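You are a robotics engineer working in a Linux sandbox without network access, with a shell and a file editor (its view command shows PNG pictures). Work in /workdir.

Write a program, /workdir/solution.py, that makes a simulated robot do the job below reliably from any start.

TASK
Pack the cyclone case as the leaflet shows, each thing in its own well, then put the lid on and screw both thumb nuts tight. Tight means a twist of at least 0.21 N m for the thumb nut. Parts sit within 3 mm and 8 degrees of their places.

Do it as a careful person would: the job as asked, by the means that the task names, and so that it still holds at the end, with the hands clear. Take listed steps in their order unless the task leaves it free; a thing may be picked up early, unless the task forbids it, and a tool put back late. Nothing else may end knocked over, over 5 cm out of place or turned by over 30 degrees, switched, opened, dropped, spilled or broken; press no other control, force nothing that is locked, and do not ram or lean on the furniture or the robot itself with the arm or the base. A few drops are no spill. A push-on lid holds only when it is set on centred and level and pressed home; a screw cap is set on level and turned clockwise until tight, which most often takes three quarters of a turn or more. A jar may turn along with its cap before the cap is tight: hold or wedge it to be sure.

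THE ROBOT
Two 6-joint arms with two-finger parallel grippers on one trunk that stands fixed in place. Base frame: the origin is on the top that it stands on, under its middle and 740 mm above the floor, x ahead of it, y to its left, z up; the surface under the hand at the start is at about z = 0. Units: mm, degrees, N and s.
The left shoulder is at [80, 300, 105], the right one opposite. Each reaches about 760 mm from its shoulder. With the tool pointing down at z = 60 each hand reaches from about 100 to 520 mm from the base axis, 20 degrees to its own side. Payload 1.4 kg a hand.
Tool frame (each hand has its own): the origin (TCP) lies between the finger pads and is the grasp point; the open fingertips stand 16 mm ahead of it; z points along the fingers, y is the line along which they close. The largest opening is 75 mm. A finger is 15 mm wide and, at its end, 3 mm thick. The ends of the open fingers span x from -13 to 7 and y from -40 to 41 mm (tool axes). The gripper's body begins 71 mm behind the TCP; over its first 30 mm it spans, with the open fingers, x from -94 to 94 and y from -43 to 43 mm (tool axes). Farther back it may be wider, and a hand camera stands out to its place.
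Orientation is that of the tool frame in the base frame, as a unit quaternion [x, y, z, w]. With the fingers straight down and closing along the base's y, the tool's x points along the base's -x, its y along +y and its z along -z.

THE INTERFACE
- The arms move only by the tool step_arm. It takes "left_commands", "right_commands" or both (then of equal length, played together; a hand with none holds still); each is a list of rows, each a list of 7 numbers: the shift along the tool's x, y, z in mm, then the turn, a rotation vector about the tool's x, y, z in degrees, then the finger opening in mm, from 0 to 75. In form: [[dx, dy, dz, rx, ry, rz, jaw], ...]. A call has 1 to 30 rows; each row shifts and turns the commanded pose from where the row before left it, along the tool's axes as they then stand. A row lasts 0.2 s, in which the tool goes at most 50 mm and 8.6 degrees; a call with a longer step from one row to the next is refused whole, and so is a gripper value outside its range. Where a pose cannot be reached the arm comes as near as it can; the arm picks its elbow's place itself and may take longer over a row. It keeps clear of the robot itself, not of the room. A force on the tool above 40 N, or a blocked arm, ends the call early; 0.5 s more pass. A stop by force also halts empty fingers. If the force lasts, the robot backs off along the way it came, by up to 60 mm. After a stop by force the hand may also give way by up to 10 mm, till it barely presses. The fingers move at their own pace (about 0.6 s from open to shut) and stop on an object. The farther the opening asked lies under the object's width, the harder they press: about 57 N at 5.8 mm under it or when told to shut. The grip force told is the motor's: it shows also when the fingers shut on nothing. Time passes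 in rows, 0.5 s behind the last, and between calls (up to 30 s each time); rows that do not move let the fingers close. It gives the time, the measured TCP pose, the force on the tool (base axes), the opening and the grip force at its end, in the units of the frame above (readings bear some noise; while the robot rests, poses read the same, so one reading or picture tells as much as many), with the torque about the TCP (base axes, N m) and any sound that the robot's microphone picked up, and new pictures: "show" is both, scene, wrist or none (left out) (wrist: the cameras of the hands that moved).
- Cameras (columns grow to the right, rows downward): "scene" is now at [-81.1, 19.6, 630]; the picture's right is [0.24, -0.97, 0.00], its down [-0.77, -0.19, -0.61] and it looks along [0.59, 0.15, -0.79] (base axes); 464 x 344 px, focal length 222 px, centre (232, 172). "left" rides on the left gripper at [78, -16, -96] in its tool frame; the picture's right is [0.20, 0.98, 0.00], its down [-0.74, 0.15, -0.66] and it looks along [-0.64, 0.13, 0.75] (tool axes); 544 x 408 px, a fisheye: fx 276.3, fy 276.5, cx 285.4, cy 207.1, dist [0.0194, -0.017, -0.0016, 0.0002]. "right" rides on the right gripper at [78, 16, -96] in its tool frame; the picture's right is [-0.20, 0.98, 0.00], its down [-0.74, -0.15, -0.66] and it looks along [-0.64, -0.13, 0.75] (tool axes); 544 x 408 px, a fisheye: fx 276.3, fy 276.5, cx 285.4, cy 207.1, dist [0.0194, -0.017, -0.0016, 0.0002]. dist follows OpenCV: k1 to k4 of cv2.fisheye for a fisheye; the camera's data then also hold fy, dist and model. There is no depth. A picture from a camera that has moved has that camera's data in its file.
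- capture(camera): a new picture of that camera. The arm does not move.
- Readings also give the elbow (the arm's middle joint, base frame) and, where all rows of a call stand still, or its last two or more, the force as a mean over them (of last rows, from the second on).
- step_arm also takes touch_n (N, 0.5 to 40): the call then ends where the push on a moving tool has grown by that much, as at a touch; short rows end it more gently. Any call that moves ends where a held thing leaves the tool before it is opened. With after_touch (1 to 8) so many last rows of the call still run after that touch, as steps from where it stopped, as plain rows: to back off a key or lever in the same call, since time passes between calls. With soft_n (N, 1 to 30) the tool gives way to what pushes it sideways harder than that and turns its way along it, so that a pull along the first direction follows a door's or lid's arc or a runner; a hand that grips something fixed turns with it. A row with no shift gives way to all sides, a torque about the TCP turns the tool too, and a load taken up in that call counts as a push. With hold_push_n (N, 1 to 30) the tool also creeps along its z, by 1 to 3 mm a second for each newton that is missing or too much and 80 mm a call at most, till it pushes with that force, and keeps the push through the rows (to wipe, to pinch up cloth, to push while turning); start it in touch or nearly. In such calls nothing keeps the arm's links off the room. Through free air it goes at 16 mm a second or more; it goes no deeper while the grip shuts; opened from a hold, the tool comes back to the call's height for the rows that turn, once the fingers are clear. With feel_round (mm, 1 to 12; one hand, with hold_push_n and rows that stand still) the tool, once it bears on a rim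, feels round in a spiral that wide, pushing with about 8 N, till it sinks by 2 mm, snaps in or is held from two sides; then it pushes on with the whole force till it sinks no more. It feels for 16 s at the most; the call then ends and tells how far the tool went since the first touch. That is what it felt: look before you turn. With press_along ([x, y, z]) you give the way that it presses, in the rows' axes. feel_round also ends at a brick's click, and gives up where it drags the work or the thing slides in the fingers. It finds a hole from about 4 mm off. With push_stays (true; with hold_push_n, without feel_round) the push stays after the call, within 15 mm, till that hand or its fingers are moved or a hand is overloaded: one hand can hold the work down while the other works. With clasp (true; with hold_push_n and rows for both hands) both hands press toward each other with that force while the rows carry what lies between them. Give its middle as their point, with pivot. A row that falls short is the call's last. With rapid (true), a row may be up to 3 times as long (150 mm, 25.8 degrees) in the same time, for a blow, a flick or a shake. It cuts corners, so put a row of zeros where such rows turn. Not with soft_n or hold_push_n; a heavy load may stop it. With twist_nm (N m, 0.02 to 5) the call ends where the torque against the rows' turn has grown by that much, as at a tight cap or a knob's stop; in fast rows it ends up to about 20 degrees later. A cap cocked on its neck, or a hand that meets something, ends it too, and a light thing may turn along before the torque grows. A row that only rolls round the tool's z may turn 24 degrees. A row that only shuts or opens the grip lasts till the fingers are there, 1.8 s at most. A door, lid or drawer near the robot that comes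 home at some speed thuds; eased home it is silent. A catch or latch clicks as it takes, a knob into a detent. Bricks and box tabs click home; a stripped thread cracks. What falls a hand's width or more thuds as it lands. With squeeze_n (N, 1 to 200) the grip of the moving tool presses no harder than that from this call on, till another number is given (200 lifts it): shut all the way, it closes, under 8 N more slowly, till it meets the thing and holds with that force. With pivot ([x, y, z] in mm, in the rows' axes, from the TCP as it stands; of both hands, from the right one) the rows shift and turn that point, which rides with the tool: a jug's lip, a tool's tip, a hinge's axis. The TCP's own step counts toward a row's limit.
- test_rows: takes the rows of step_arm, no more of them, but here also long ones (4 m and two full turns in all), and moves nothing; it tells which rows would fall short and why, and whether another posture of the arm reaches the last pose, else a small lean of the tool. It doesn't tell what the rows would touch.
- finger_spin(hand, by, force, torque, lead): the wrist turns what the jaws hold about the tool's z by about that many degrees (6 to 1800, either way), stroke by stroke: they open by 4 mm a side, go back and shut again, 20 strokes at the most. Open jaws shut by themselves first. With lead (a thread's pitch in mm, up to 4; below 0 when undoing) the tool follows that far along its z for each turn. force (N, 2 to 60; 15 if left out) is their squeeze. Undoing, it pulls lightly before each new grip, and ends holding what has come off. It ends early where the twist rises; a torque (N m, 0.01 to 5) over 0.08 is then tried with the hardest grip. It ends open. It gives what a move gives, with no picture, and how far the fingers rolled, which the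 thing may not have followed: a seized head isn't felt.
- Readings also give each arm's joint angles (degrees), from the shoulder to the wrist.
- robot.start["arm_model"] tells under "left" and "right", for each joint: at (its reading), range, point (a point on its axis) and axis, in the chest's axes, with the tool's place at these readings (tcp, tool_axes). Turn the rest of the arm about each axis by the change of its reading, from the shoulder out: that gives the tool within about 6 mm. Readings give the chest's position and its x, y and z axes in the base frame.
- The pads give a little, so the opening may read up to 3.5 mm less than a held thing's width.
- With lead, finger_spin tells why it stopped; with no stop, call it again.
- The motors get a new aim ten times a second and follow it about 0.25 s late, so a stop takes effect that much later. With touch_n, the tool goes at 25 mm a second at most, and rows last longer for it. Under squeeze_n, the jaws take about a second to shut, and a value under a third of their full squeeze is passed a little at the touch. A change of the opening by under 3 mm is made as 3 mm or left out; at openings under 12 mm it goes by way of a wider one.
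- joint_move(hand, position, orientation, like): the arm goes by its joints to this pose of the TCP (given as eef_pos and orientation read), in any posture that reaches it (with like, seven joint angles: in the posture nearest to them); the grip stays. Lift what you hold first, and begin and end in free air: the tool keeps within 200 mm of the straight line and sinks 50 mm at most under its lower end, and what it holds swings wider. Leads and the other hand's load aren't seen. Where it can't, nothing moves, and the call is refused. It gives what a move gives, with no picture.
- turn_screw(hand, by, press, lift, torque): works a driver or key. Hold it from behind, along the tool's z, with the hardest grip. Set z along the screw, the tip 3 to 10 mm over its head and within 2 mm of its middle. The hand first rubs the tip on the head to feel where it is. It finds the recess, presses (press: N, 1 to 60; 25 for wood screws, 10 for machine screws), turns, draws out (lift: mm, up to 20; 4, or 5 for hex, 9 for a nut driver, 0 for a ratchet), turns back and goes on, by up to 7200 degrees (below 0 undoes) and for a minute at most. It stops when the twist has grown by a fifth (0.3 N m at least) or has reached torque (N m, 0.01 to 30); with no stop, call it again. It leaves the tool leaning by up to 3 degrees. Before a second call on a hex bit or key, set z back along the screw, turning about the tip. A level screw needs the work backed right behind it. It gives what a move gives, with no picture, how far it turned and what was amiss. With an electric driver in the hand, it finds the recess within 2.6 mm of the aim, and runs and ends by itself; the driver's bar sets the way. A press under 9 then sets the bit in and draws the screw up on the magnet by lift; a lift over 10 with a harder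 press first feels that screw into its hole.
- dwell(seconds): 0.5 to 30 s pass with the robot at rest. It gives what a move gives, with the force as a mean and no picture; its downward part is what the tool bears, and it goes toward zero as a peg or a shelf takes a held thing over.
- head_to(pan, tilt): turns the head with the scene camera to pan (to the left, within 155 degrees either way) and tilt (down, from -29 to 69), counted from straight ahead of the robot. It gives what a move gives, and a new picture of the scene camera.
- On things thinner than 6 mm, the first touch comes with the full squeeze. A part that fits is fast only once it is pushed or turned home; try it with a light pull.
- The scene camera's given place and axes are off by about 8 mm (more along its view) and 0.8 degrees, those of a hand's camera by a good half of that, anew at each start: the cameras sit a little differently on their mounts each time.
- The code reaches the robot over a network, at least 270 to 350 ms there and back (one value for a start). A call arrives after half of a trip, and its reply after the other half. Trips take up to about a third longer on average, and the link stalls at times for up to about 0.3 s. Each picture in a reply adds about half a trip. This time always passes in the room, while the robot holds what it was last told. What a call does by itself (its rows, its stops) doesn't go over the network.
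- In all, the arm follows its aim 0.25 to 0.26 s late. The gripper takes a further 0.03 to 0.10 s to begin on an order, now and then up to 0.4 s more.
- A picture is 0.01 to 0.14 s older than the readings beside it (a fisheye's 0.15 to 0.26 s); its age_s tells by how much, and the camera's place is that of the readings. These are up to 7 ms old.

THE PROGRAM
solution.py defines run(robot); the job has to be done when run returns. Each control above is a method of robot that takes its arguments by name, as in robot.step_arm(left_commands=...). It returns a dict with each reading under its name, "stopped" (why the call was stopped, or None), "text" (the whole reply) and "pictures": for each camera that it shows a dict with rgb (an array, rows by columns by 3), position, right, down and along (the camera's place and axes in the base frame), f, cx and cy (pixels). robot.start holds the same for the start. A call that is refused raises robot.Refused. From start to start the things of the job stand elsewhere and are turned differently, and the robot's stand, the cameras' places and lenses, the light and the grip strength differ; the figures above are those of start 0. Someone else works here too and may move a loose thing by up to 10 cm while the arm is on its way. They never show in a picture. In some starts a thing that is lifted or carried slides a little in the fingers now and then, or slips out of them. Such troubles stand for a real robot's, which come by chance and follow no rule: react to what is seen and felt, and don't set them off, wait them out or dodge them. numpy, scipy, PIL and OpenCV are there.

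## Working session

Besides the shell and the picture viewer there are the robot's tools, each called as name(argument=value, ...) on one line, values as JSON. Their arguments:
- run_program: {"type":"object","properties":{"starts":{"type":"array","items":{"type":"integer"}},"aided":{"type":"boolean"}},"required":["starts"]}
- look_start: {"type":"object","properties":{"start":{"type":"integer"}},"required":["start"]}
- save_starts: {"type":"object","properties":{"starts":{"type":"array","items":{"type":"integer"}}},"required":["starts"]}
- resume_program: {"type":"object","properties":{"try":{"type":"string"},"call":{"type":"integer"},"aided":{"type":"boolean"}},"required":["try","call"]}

Start 0 reads:
t: 0.0
left_eef_pos: [397.7, 295.2, 115.9]
left_orientation: [-0.001, 1.0, -0.004, -0.007]
left_contact_force: [0.0, 0.6, 0.1]
left_moment: [0.03, 0.0, -0.01]
left_width: 74.9
left_finger_force: 0.1
left_joint angles: [0.6, 25.4, 0.0, 75.7, 79.8, 89.6, 0.7]
left_elbow: [192.9, 299.2, 344.0]
right_eef_pos: [393.8, -299.7, 130.6]
right_orientation: [-0.002, 1.0, 0.005, -0.008]
right_contact_force: [0.3, -0.8, 0.6]
right_moment: [0.0, -0.03, -0.02]
right_width: 74.9
right_finger_force: 0.1
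right_joint angles: [-0.2, 24.8, 0.0, 73.2, 82.9, 89.4, -0.4]
right_elbow: [191.0, -299.9, 345.1]
chest position: [0.1, -0.0, 104.9]
chest axes: [[1.0, 0.0, 0.0], [0.0, 1.0, 0.0], [0.0, 0.0, 1.0]]
head pan, tilt: [13.9, 52.2]
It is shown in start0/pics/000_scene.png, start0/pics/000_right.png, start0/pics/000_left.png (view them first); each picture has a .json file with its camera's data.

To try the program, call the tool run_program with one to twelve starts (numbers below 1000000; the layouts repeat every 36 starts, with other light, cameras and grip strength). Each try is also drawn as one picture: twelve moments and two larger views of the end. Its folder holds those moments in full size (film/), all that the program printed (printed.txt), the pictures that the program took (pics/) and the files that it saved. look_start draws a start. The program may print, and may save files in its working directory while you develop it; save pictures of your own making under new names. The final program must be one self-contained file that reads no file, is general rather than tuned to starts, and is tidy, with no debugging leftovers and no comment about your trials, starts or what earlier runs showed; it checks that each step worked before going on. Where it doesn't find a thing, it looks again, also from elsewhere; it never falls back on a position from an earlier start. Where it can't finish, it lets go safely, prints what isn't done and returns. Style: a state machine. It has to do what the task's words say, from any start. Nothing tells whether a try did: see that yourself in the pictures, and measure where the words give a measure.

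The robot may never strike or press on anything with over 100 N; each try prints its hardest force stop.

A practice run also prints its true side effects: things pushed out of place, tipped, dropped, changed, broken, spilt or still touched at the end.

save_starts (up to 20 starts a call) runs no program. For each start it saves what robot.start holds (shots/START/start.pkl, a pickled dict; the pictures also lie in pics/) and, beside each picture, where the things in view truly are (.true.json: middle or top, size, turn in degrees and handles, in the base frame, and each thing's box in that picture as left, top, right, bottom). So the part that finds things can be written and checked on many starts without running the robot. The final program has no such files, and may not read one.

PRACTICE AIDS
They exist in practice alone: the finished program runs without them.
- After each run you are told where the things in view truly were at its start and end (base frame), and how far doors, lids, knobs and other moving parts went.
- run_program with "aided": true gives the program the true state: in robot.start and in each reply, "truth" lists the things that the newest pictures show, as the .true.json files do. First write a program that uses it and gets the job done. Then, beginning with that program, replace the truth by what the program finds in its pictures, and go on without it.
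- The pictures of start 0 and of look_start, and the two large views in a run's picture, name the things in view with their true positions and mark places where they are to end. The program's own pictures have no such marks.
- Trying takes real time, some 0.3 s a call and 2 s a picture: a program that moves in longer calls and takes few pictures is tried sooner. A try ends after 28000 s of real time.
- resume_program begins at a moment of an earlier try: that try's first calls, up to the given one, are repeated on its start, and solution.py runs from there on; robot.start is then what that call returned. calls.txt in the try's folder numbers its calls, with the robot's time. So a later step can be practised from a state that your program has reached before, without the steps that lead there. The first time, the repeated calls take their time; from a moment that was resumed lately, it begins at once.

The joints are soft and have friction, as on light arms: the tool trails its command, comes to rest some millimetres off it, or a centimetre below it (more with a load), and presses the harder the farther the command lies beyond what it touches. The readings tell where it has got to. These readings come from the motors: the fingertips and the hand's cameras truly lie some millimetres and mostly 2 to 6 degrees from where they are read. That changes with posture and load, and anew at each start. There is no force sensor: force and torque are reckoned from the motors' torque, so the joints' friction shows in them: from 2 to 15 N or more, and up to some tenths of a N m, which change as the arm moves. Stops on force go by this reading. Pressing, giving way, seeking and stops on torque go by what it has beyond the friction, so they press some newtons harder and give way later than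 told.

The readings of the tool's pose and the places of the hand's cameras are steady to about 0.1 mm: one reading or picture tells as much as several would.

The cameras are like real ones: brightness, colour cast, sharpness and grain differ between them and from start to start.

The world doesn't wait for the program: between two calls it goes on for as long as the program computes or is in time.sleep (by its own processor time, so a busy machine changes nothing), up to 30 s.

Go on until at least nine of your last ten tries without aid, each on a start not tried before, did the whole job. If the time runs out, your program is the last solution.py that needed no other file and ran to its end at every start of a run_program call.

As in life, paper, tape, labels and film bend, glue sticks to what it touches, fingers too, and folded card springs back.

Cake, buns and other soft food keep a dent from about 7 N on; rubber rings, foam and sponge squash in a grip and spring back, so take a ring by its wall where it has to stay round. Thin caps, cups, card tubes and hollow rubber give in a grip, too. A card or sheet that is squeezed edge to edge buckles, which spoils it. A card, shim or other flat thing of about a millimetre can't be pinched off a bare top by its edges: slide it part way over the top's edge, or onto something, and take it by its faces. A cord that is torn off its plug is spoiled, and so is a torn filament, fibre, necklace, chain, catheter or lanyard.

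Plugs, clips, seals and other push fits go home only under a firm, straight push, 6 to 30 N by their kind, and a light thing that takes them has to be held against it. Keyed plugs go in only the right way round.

```bash
cd /workdir; ls -laR . | head -50; nproc; free -g; python3 -V
```

```text
.:
total 16
drwxr-xr-x  4 agent agent 4096 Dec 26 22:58 .
drwxr-xr-x 22 root  root  4096 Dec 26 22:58 ..
drwxr-xr-x  2 agent agent 4096 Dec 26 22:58 pics
drwxr-xr-x  3 agent agent 4096 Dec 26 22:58 start0

./pics:
total 8
drwxr-xr-x 2 agent agent 4096 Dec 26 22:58 .
drwxr-xr-x 4 agent agent 4096 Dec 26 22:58 ..

./start0:
total 12
drwxr-xr-x 3 agent agent 4096 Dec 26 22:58 .
drwxr-xr-x 4 agent agent 4096 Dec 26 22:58 ..
drwxr-xr-x 2 agent agent 4096 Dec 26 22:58 pics

./start0/pics:
total 888
drwxr-xr-x 2 agent agent   4096 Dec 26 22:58 .
drwxr-xr-x 3 agent agent   4096 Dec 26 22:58 ..
-rw-r--r-- 1 agent agent    269 Jan  1  1970 000_left.json
-rw-r--r-- 1 agent agent 347676 Jan  1  1970 000_left.png
-rw-r--r-- 1 agent agent    271 Jan  1  1970 000_right.json
-rw-r--r-- 1 agent agent 283465 Jan  1  1970 000_right.png
-rw-r--r-- 1 agent agent    194 Jan  1  1970 000_scene.json
-rw-r--r-- 1 agent agent 252930 Jan  1  1970 000_scene.png
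2
               total        used        free      shared  buff/cache   available
Mem:               3           0           3           0           0           3
Swap:              0           0           0
Python 3.13.15
```

View /workdir/start0/pics/000_scene.png

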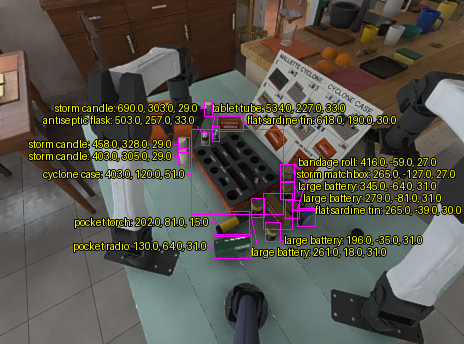

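View /workdir/start0/pics/000_right.png

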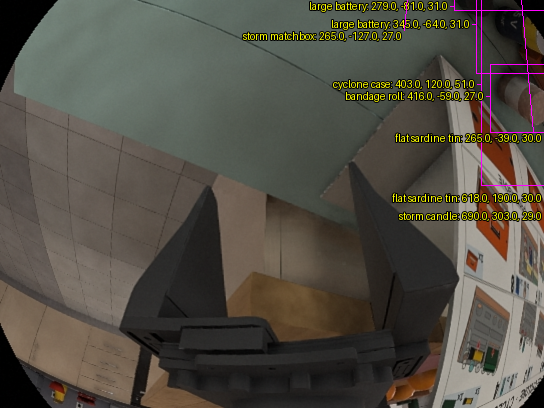

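View /workdir/start0/pics/000_left.png

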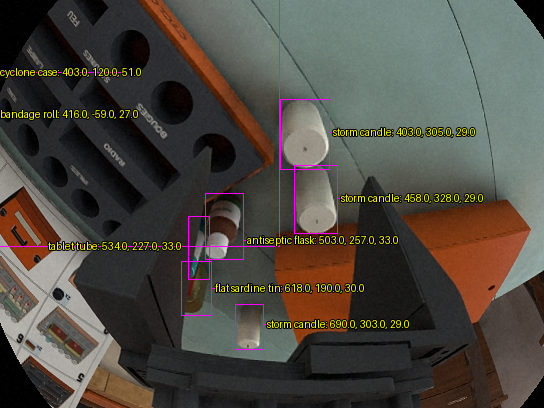

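save_starts(starts=[0,1,2,3,4,5,6,7,8,9,10,11,12,13,14,15,16,17,18,19])

```text
shots/0: start.pkl, pics/000_scene.true.json, pics/000_right.true.json, pics/000_left.true.json
start 1: the simulator could not run this start; take another
shots/2: start.pkl, pics/000_scene.true.json, pics/000_right.true.json, pics/000_left.true.json
shots/3: start.pkl, pics/000_scene.true.json, pics/000_right.true.json, pics/000_left.true.json
shots/4: start.pkl, pics/000_scene.true.json, pics/000_right.true.json, pics/000_left.true.json
shots/5: start.pkl, pics/000_scene.true.json, pics/000_right.true.json, pics/000_left.true.json
shots/6: start.pkl, pics/000_scene.true.json, pics/000_right.true.json, pics/000_left.true.json
shots/7: start.pkl, pics/000_scene.true.json, pics/000_right.true.json, pics/000_left.true.json
shots/8: start.pkl, pics/000_scene.true.json, pics/000_right.true.json, pics/000_left.true.json
shots/9: start.pkl, pics/000_scene.true.json, pics/000_right.true.json, pics/000_left.true.json
shots/10: start.pkl, pics/000_scene.true.json, pics/000_right.true.json, pics/000_left.true.json
shots/11: start.pkl, pics/000_scene.true.json, pics/000_right.true.json, pics/000_left.true.json
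shots/12: start.pkl, pics/000_scene.true.json, pics/000_right.true.json, pics/000_left.true.json
shots/13: start.pkl, pics/000_scene.true.json, pics/000_right.true.json, pics/000_left.true.json
shots/14: start.pkl, pics/000_scene.true.json, pics/000_right.true.json, pics/000_left.true.json
shots/15: start.pkl, pics/000_scene.true.json, pics/000_right.true.json, pics/000_left.true.json
shots/16: start.pkl, pics/000_scene.true.json, pics/000_right.true.json, pics/000_left.true.json
shots/17: start.pkl, pics/000_scene.true.json, pics/000_right.true.json, pics/000_left.true.json
shots/18: start.pkl, pics/000_scene.true.json, pics/000_right.true.json, pics/000_left.true.json
shots/19: start.pkl, pics/000_scene.true.json, pics/000_right.true.json, pics/000_left.true.json
```

look_start(start=1)

```text
start 1: the simulator could not run this start; take another
```

```bash
cd /workdir; cat start0/pics/*.json; pip list 2>/dev/null
```

```text
{"position": [319.8, 279.5, 213.4], "right": [-0.2038, 0.979, -0.0024], "down": [0.7478, 0.1573, 0.6452], "along": [0.632, 0.1297, -0.7641], "f": 276.3, "cx": 285.4, "cy": 207.1, "fy": 276.5, "dist": [0.0194, -0.017, -0.0016, 0.0002], "model": "fisheye", "age_s": 0.18}{"position": [317.1, -284.6, 227.6], "right": [0.2003, 0.9797, 0.0072], "down": [0.7497, -0.158, 0.6427], "along": [0.6307, -0.1233, -0.7661], "f": 276.3, "cx": 285.4, "cy": 207.1, "fy": 276.5, "dist": [0.0194, -0.017, -0.0016, 0.0002], "model": "fisheye", "age_s": 0.17}{"position": [-81.1, 19.6, 630.0], "right": [0.2409, -0.9705, 0.0], "down": [-0.7669, -0.1904, -0.6129], "along": [0.5948, 0.1477, -0.7902], "f": 221.6, "cx": 232.0, "cy": 172.0, "age_s": 0.041}
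```

save_starts(starts=[20,21,22,23,24,25,26,27,28,29,30,31,32,33,34,35,37])

```text
shots/20: start.pkl, pics/000_scene.true.json, pics/000_right.true.json, pics/000_left.true.json
shots/21: start.pkl, pics/000_scene.true.json, pics/000_right.true.json, pics/000_left.true.json
shots/22: start.pkl, pics/000_scene.true.json, pics/000_right.true.json, pics/000_left.true.json
start 23: the simulator could not run this start; take another
shots/24: start.pkl, pics/000_scene.true.json, pics/000_right.true.json, pics/000_left.true.json
shots/25: start.pkl, pics/000_scene.true.json, pics/000_right.true.json, pics/000_left.true.json
shots/26: start.pkl, pics/000_scene.true.json, pics/000_right.true.json, pics/000_left.true.json
shots/27: start.pkl, pics/000_scene.true.json, pics/000_right.true.json, pics/000_left.true.json
shots/28: start.pkl, pics/000_scene.true.json, pics/000_right.true.json, pics/000_left.true.json
shots/29: start.pkl, pics/000_scene.true.json, pics/000_right.true.json, pics/000_left.true.json
shots/30: start.pkl, pics/000_scene.true.json, pics/000_right.true.json, pics/000_left.true.json
shots/31: start.pkl, pics/000_scene.true.json, pics/000_right.true.json, pics/000_left.true.json
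shots/32: start.pkl, pics/000_scene.true.json, pics/000_right.true.json, pics/000_left.true.json
shots/33: start.pkl, pics/000_scene.true.json, pics/000_right.true.json, pics/000_left.true.json
shots/34: start.pkl, pics/000_scene.true.json, pics/000_right.true.json, pics/000_left.true.json
shots/35: start.pkl, pics/000_scene.true.json, pics/000_right.true.json, pics/000_left.true.json
start 37: the simulator could not run this start; take another
```

look_start(start=2)

```text
t: 0.0
left_eef_pos: [395.1, 295.6, 118.3]
left_orientation: [-0.002, 1.0, -0.003, -0.013]
left_contact_force: [-1.0, -0.1, 0.4]
left_moment: [-0.03, -0.01, 0.03]
left_width: 75.0
left_finger_force: 0.0
left_joint angles: [0.4, 25.4, 0.0, 75.2, 80.9, 89.6, 0.7]
left_elbow: [192.9, 298.9, 343.0]
right_eef_pos: [305.2, -295.4, 124.3]
right_orientation: [0.0, 1.0, 0.005, -0.011]
right_contact_force: [-0.1, -0.4, -0.1]
right_moment: [0.02, -0.03, 0.01]
right_width: 75.0
right_finger_force: 0.1
right_joint angles: [0.5, 4.9, 0.0, 99.9, 76.5, 89.4, 0.6]
right_elbow: [103.2, -300.0, 368.1]
chest position: [0.1, 0.0, 104.9]
chest axes: [[1.0, 0.0, 0.0], [0.0, 1.0, 0.0], [0.0, 0.0, 1.0]]
head pan, tilt: [1.2, 58.1]
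pictures: runs/004_start2/pics/000_scene.png, runs/004_start2/pics/000_right.png, runs/004_start2/pics/000_left.png
```

```bash
cd /workdir; mkdir -p v; python3 -c "
from PIL import Image
for s in [0,2,3]:
    Image.open(f'shots/{s}/pics/000_scene.png').resize((1392,1032),Image.LANCZOS).save(f'v/s{s}.png')
"
```

```text
(no output)
```

View /workdir/v/s0.png

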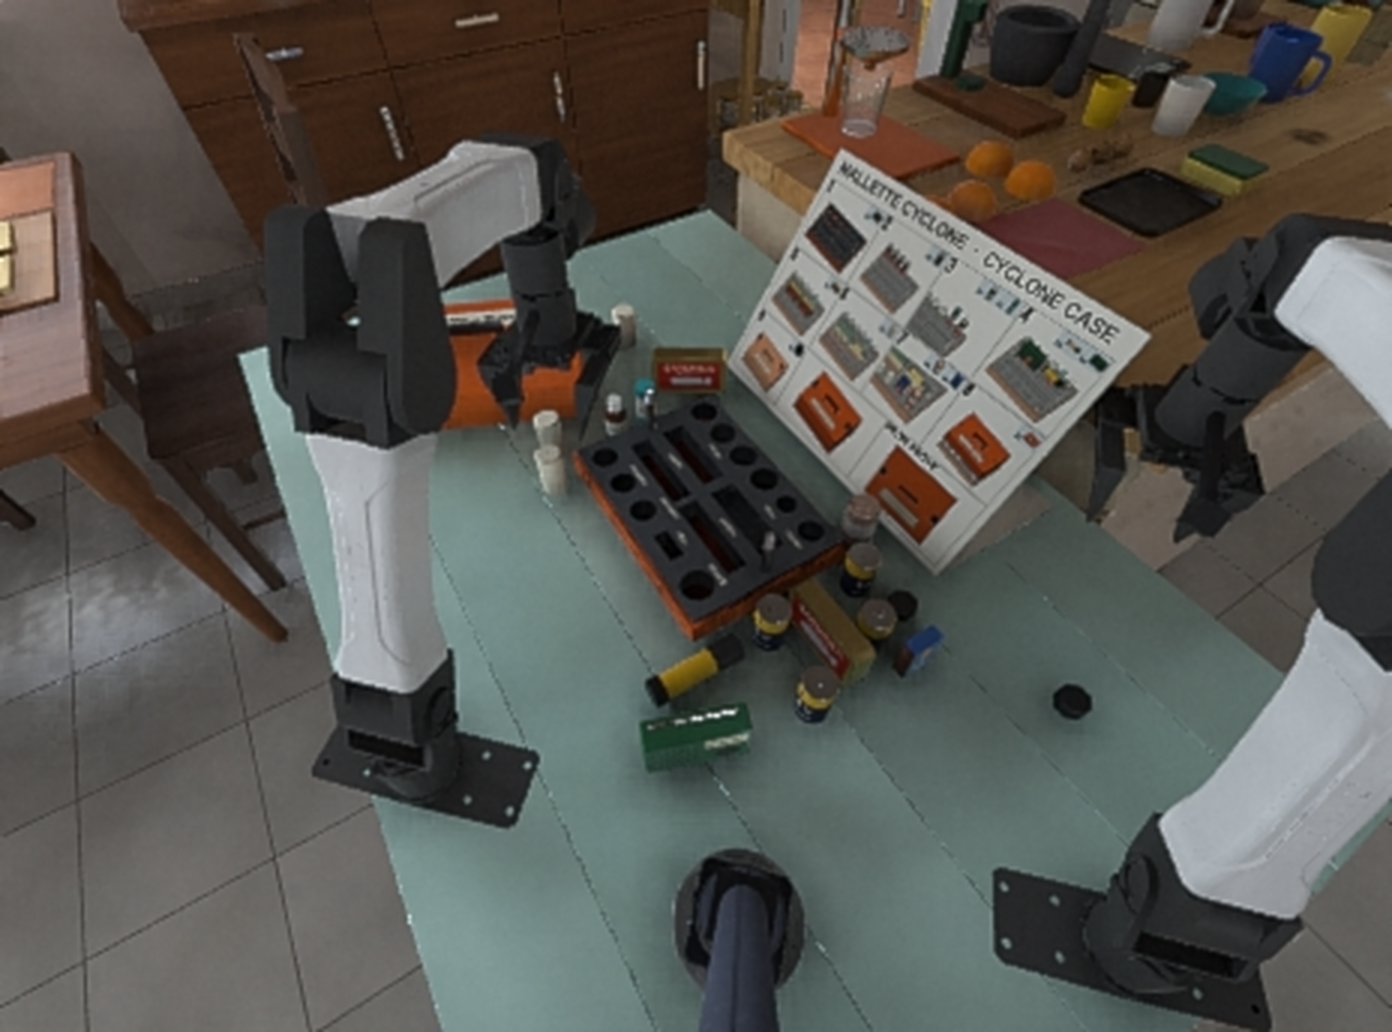

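View /workdir/v/s2.png

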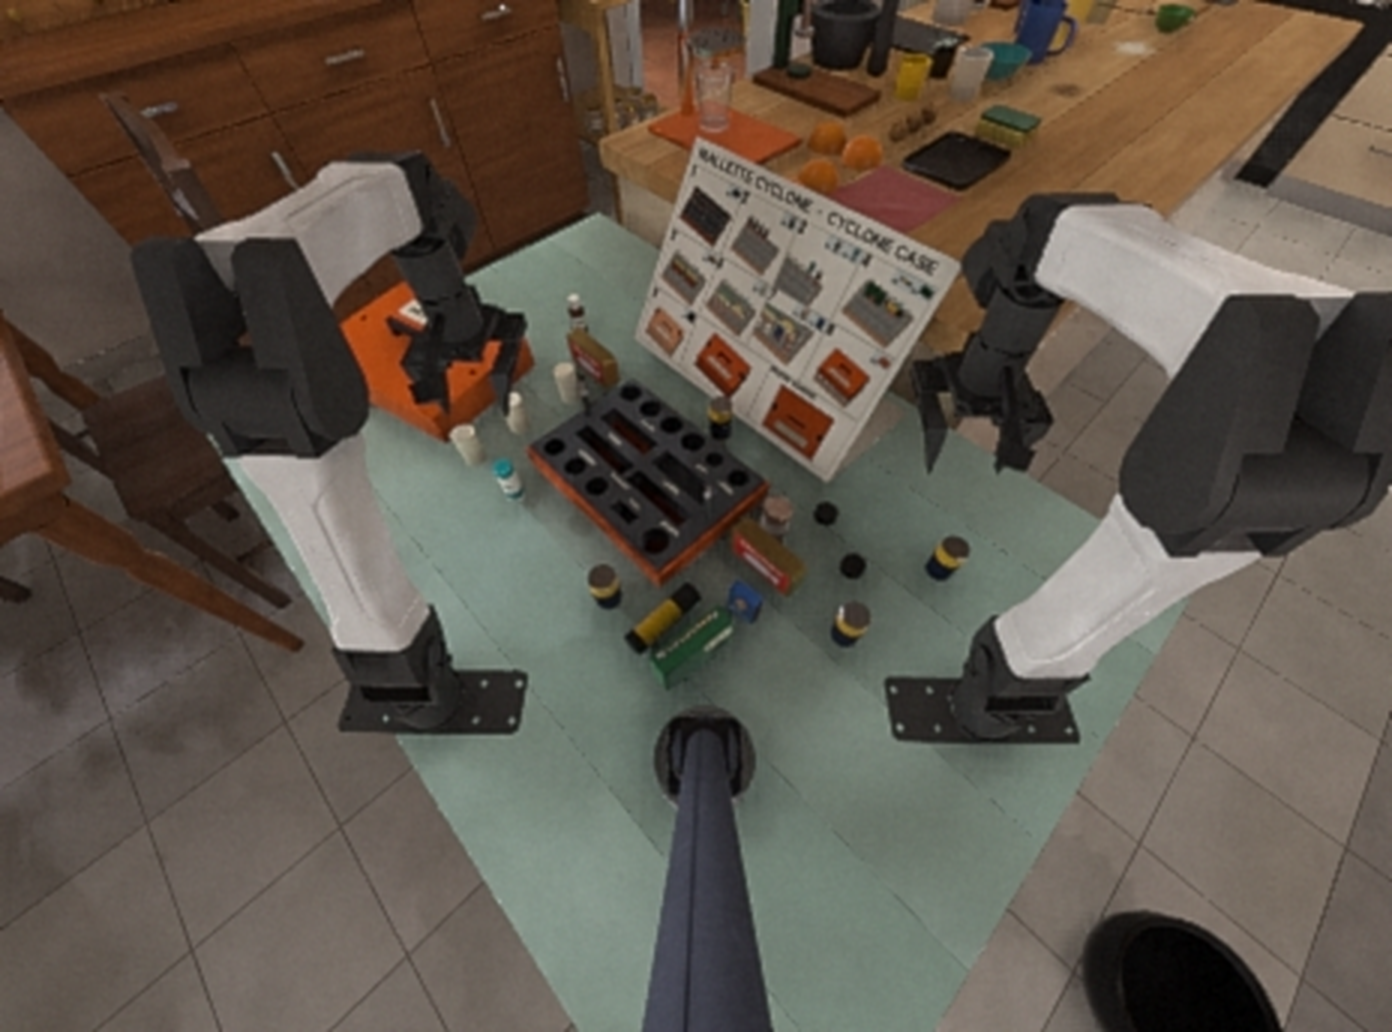

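View /workdir/runs/004_start2/pics/000_scene.png

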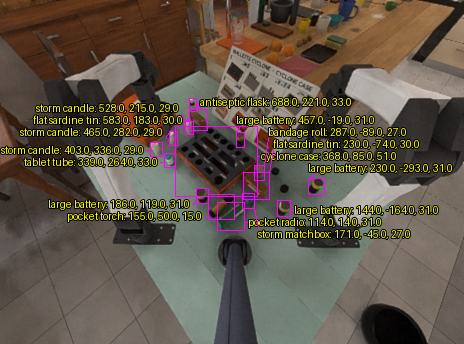

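```bash
cd /workdir; python3 -c "
from PIL import Image, ImageDraw
import os
ss=sorted(int(s) for s in os.listdir('shots'))
ss=[s for s in ss if os.path.exists(f'shots/{s}/start.pkl')]
for k in range(3):
    M=Image.new('RGB',(464*4,344*3))
    for i,s in enumerate(ss[k*12:k*12+12]):
        im=Image.open(f'shots/{s}/pics/000_scene.png').convert('RGB')
        ImageDraw.Draw(im).text((3,3),str(s),fill=(255,255,0))
        M.paste(im,((i%4)*464,(i//4)*344))
    M.save(f'v/m{k}.png')
import json
for s in ss:
    th={}
    T=json.load(open(f'shots/{s}/pics/000_scene.true.json'))['things']
    print(s,len(T),[ (t['centre'],t['yaw']) for t in T if 'case' in t['name']], set(t['name'] for t in T)-{'large battery','tablet tube','antiseptic flask','pocket radio','pocket torch','flat sardine tin','storm candle','storm matchbox','bandage roll','cyclone case'})
"
```

```text
0 16 [([403.0, 120.0, 51.0], -135.0)] set()
2 16 [([368.0, 85.0, 51.0], -135.0)] set()
3 16 [([350.0, -80.0, 51.0], -90.0)] set()
4 16 [([350.0, 220.0, 51.0], -90.0)] set()
5 16 [([332.0, 49.0, 51.0], -135.0)] set()
6 16 [([403.0, 120.0, 51.0], -135.0)] set()
7 16 [([403.0, 120.0, 51.0], -135.0)] set()
8 16 [([403.0, 120.0, 51.0], -135.0)] set()
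9 16 [([350.0, 20.0, 51.0], -90.0)] set()
10 16 [([403.0, 120.0, 51.0], -135.0)] set()
11 16 [([350.0, 20.0, 51.0], -90.0)] set()
12 16 [([403.0, 120.0, 51.0], -135.0)] set()
13 16 [([403.0, 120.0, 51.0], -135.0)] set()
14 16 [([403.0, 120.0, 51.0], -135.0)] set()
15 16 [([403.0, 120.0, 51.0], -135.0)] set()
16 16 [([403.0, 120.0, 51.0], -135.0)] set()
17 16 [([403.0, 120.0, 51.0], -135.0)] set()
18 16 [([403.0, 120.0, 51.0], -135.0)] set()
19 16 [([403.0, 120.0, 51.0], -135.0)] set()
20 16 [([434.0, 95.0, 51.0], -136.0)] set()
21 16 [([350.0, 220.0, 51.0], -90.0)] set()
22 16 [([403.0, 120.0, 51.0], -135.0)] set()
24 16 [([403.0, 120.0, 51.0], -135.0)] set()
25 16 [([368.0, 85.0, 51.0], -135.0)] set()
26 16 [([403.0, 120.0, 51.0], -135.0)] set()
27 16 [([403.0, 120.0, 51.0], -135.0)] set()
28 16 [([403.0, 120.0, 51.0], -135.0)] set()
29 16 [([368.0, 156.0, 51.0], -135.0)] set()
30 16 [([350.0, 20.0, 51.0], -90.0)] set()
31 16 [([368.0, 85.0, 51.0], -135.0)] set()
32 16 [([350.0, 20.0, 51.0], -90.0)] set()
33 16 [([403.0, 120.0, 51.0], -135.0)] set()
34 16 [([332.0, 120.0, 51.0], -135.0)] set()
35 16 [([403.0, 120.0, 51.0], -135.0)] set()
```

View /workdir/v/m0.png

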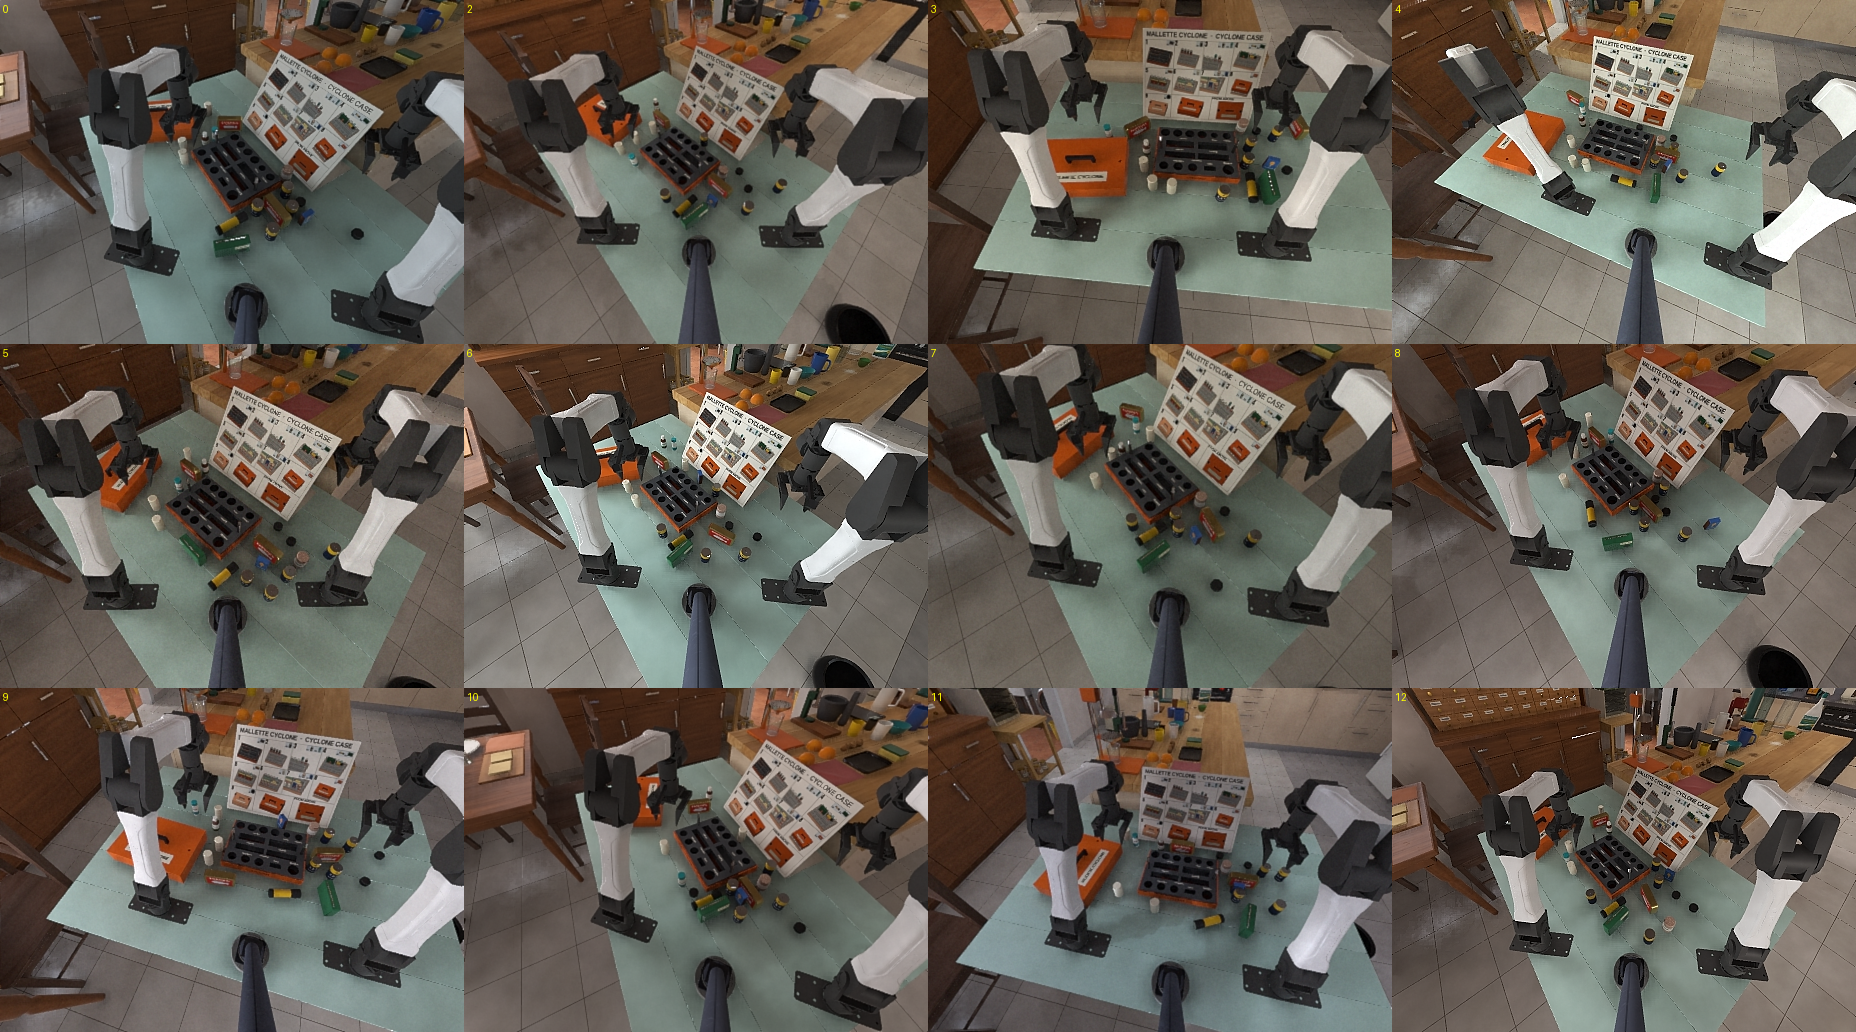

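View /workdir/v/m1.png

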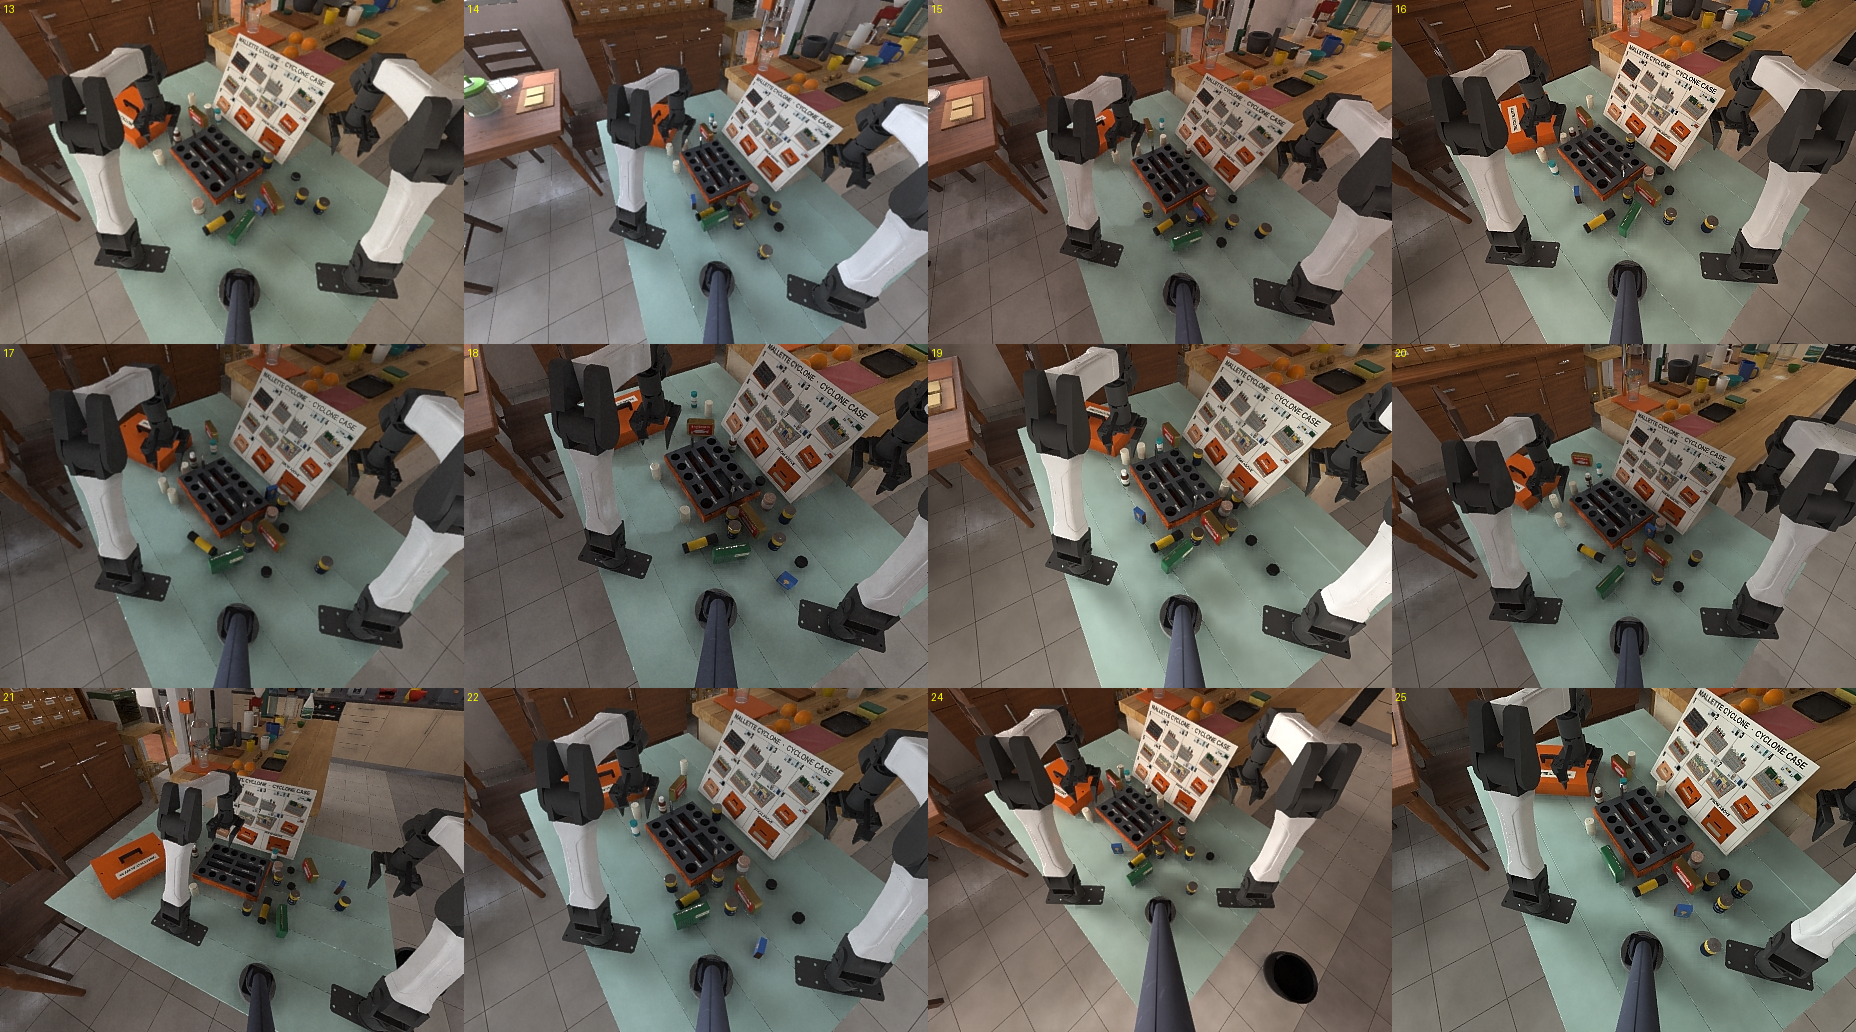

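View /workdir/v/m2.png

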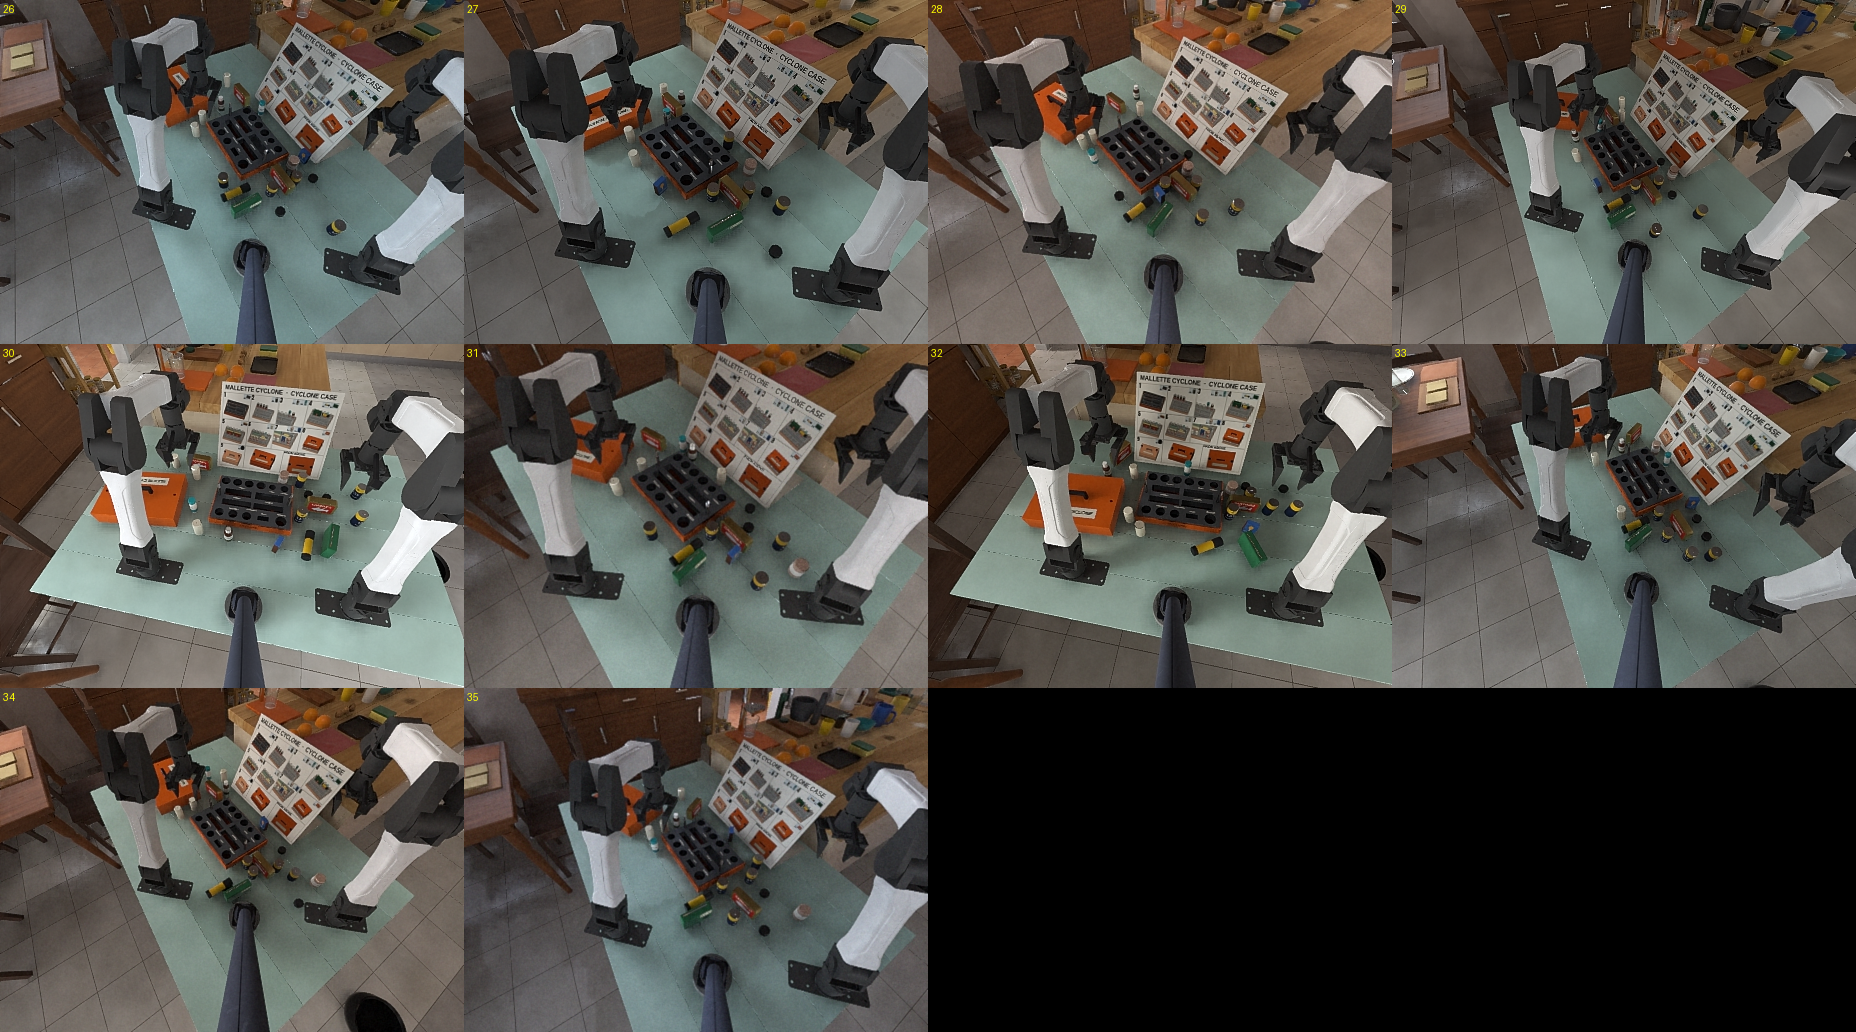

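```bash
cd /workdir; cat > layouts.py <<'E'
import json,os,numpy as np,cv2
ss=sorted(int(s) for s in os.listdir('shots') if os.path.exists(f'shots/{s}/start.pkl'))
col={'large battery':(0,200,255),'tablet tube':(200,200,0),'antiseptic flask':(0,60,130),'pocket radio':(0,160,0),'pocket torch':(0,120,255),'flat sardine tin':(0,0,220),'storm candle':(150,150,150),'storm matchbox':(255,0,0),'bandage roll':(200,120,255),'cyclone case':(0,0,0)}
S=0.36
W,H=int(1050*S),int(850*S)
M=np.full((H*7,W*5,3),255,np.uint8)
def P(x,y): return (int((550-y)*S),int((800-x)*S))
for i,s in enumerate(ss[:35]):
    im=np.full((H,W,3),255,np.uint8)
    for t in json.load(open(f'shots/{s}/pics/000_scene.true.json'))['things']:
        x,y,z=t['centre'];a=np.radians(t['yaw']);sx,sy,_=t['size']
        if sx==sy: cv2.circle(im,P(x,y),int(sx/2*S),col[t['name']],-1)
        else:
            pts=[P(x+np.cos(a)*u*sx/2-np.sin(a)*v*sy/2,y+np.sin(a)*u*sx/2+np.cos(a)*v*sy/2) for u,v in[(1,1),(1,-1),(-1,-1),(-1,1)]]
            (cv2.polylines(im,[np.array(pts)],True,(0,0,0)) if 'case' in t['name'] else cv2.fillPoly(im,[np.array(pts)],col[t['name']]))
    for y in(300,-300):
        cv2.circle(im,P(60,y),4,(0,0,0),-1); cv2.circle(im,P(60,y),int(520*S),(210,210,210))
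    cv2.putText(im,str(s),(5,20),0,0.6,(0,0,0),2); cv2.rectangle(im,(0,0),(W-1,H-1),(0,0,0))
    M[(i//5)*H:(i//5+1)*H,(i%5)*W:(i%5+1)*W]=im
cv2.imwrite('v/lay.png',M)
E
python3 layouts.py
```

```text
(no output)
```

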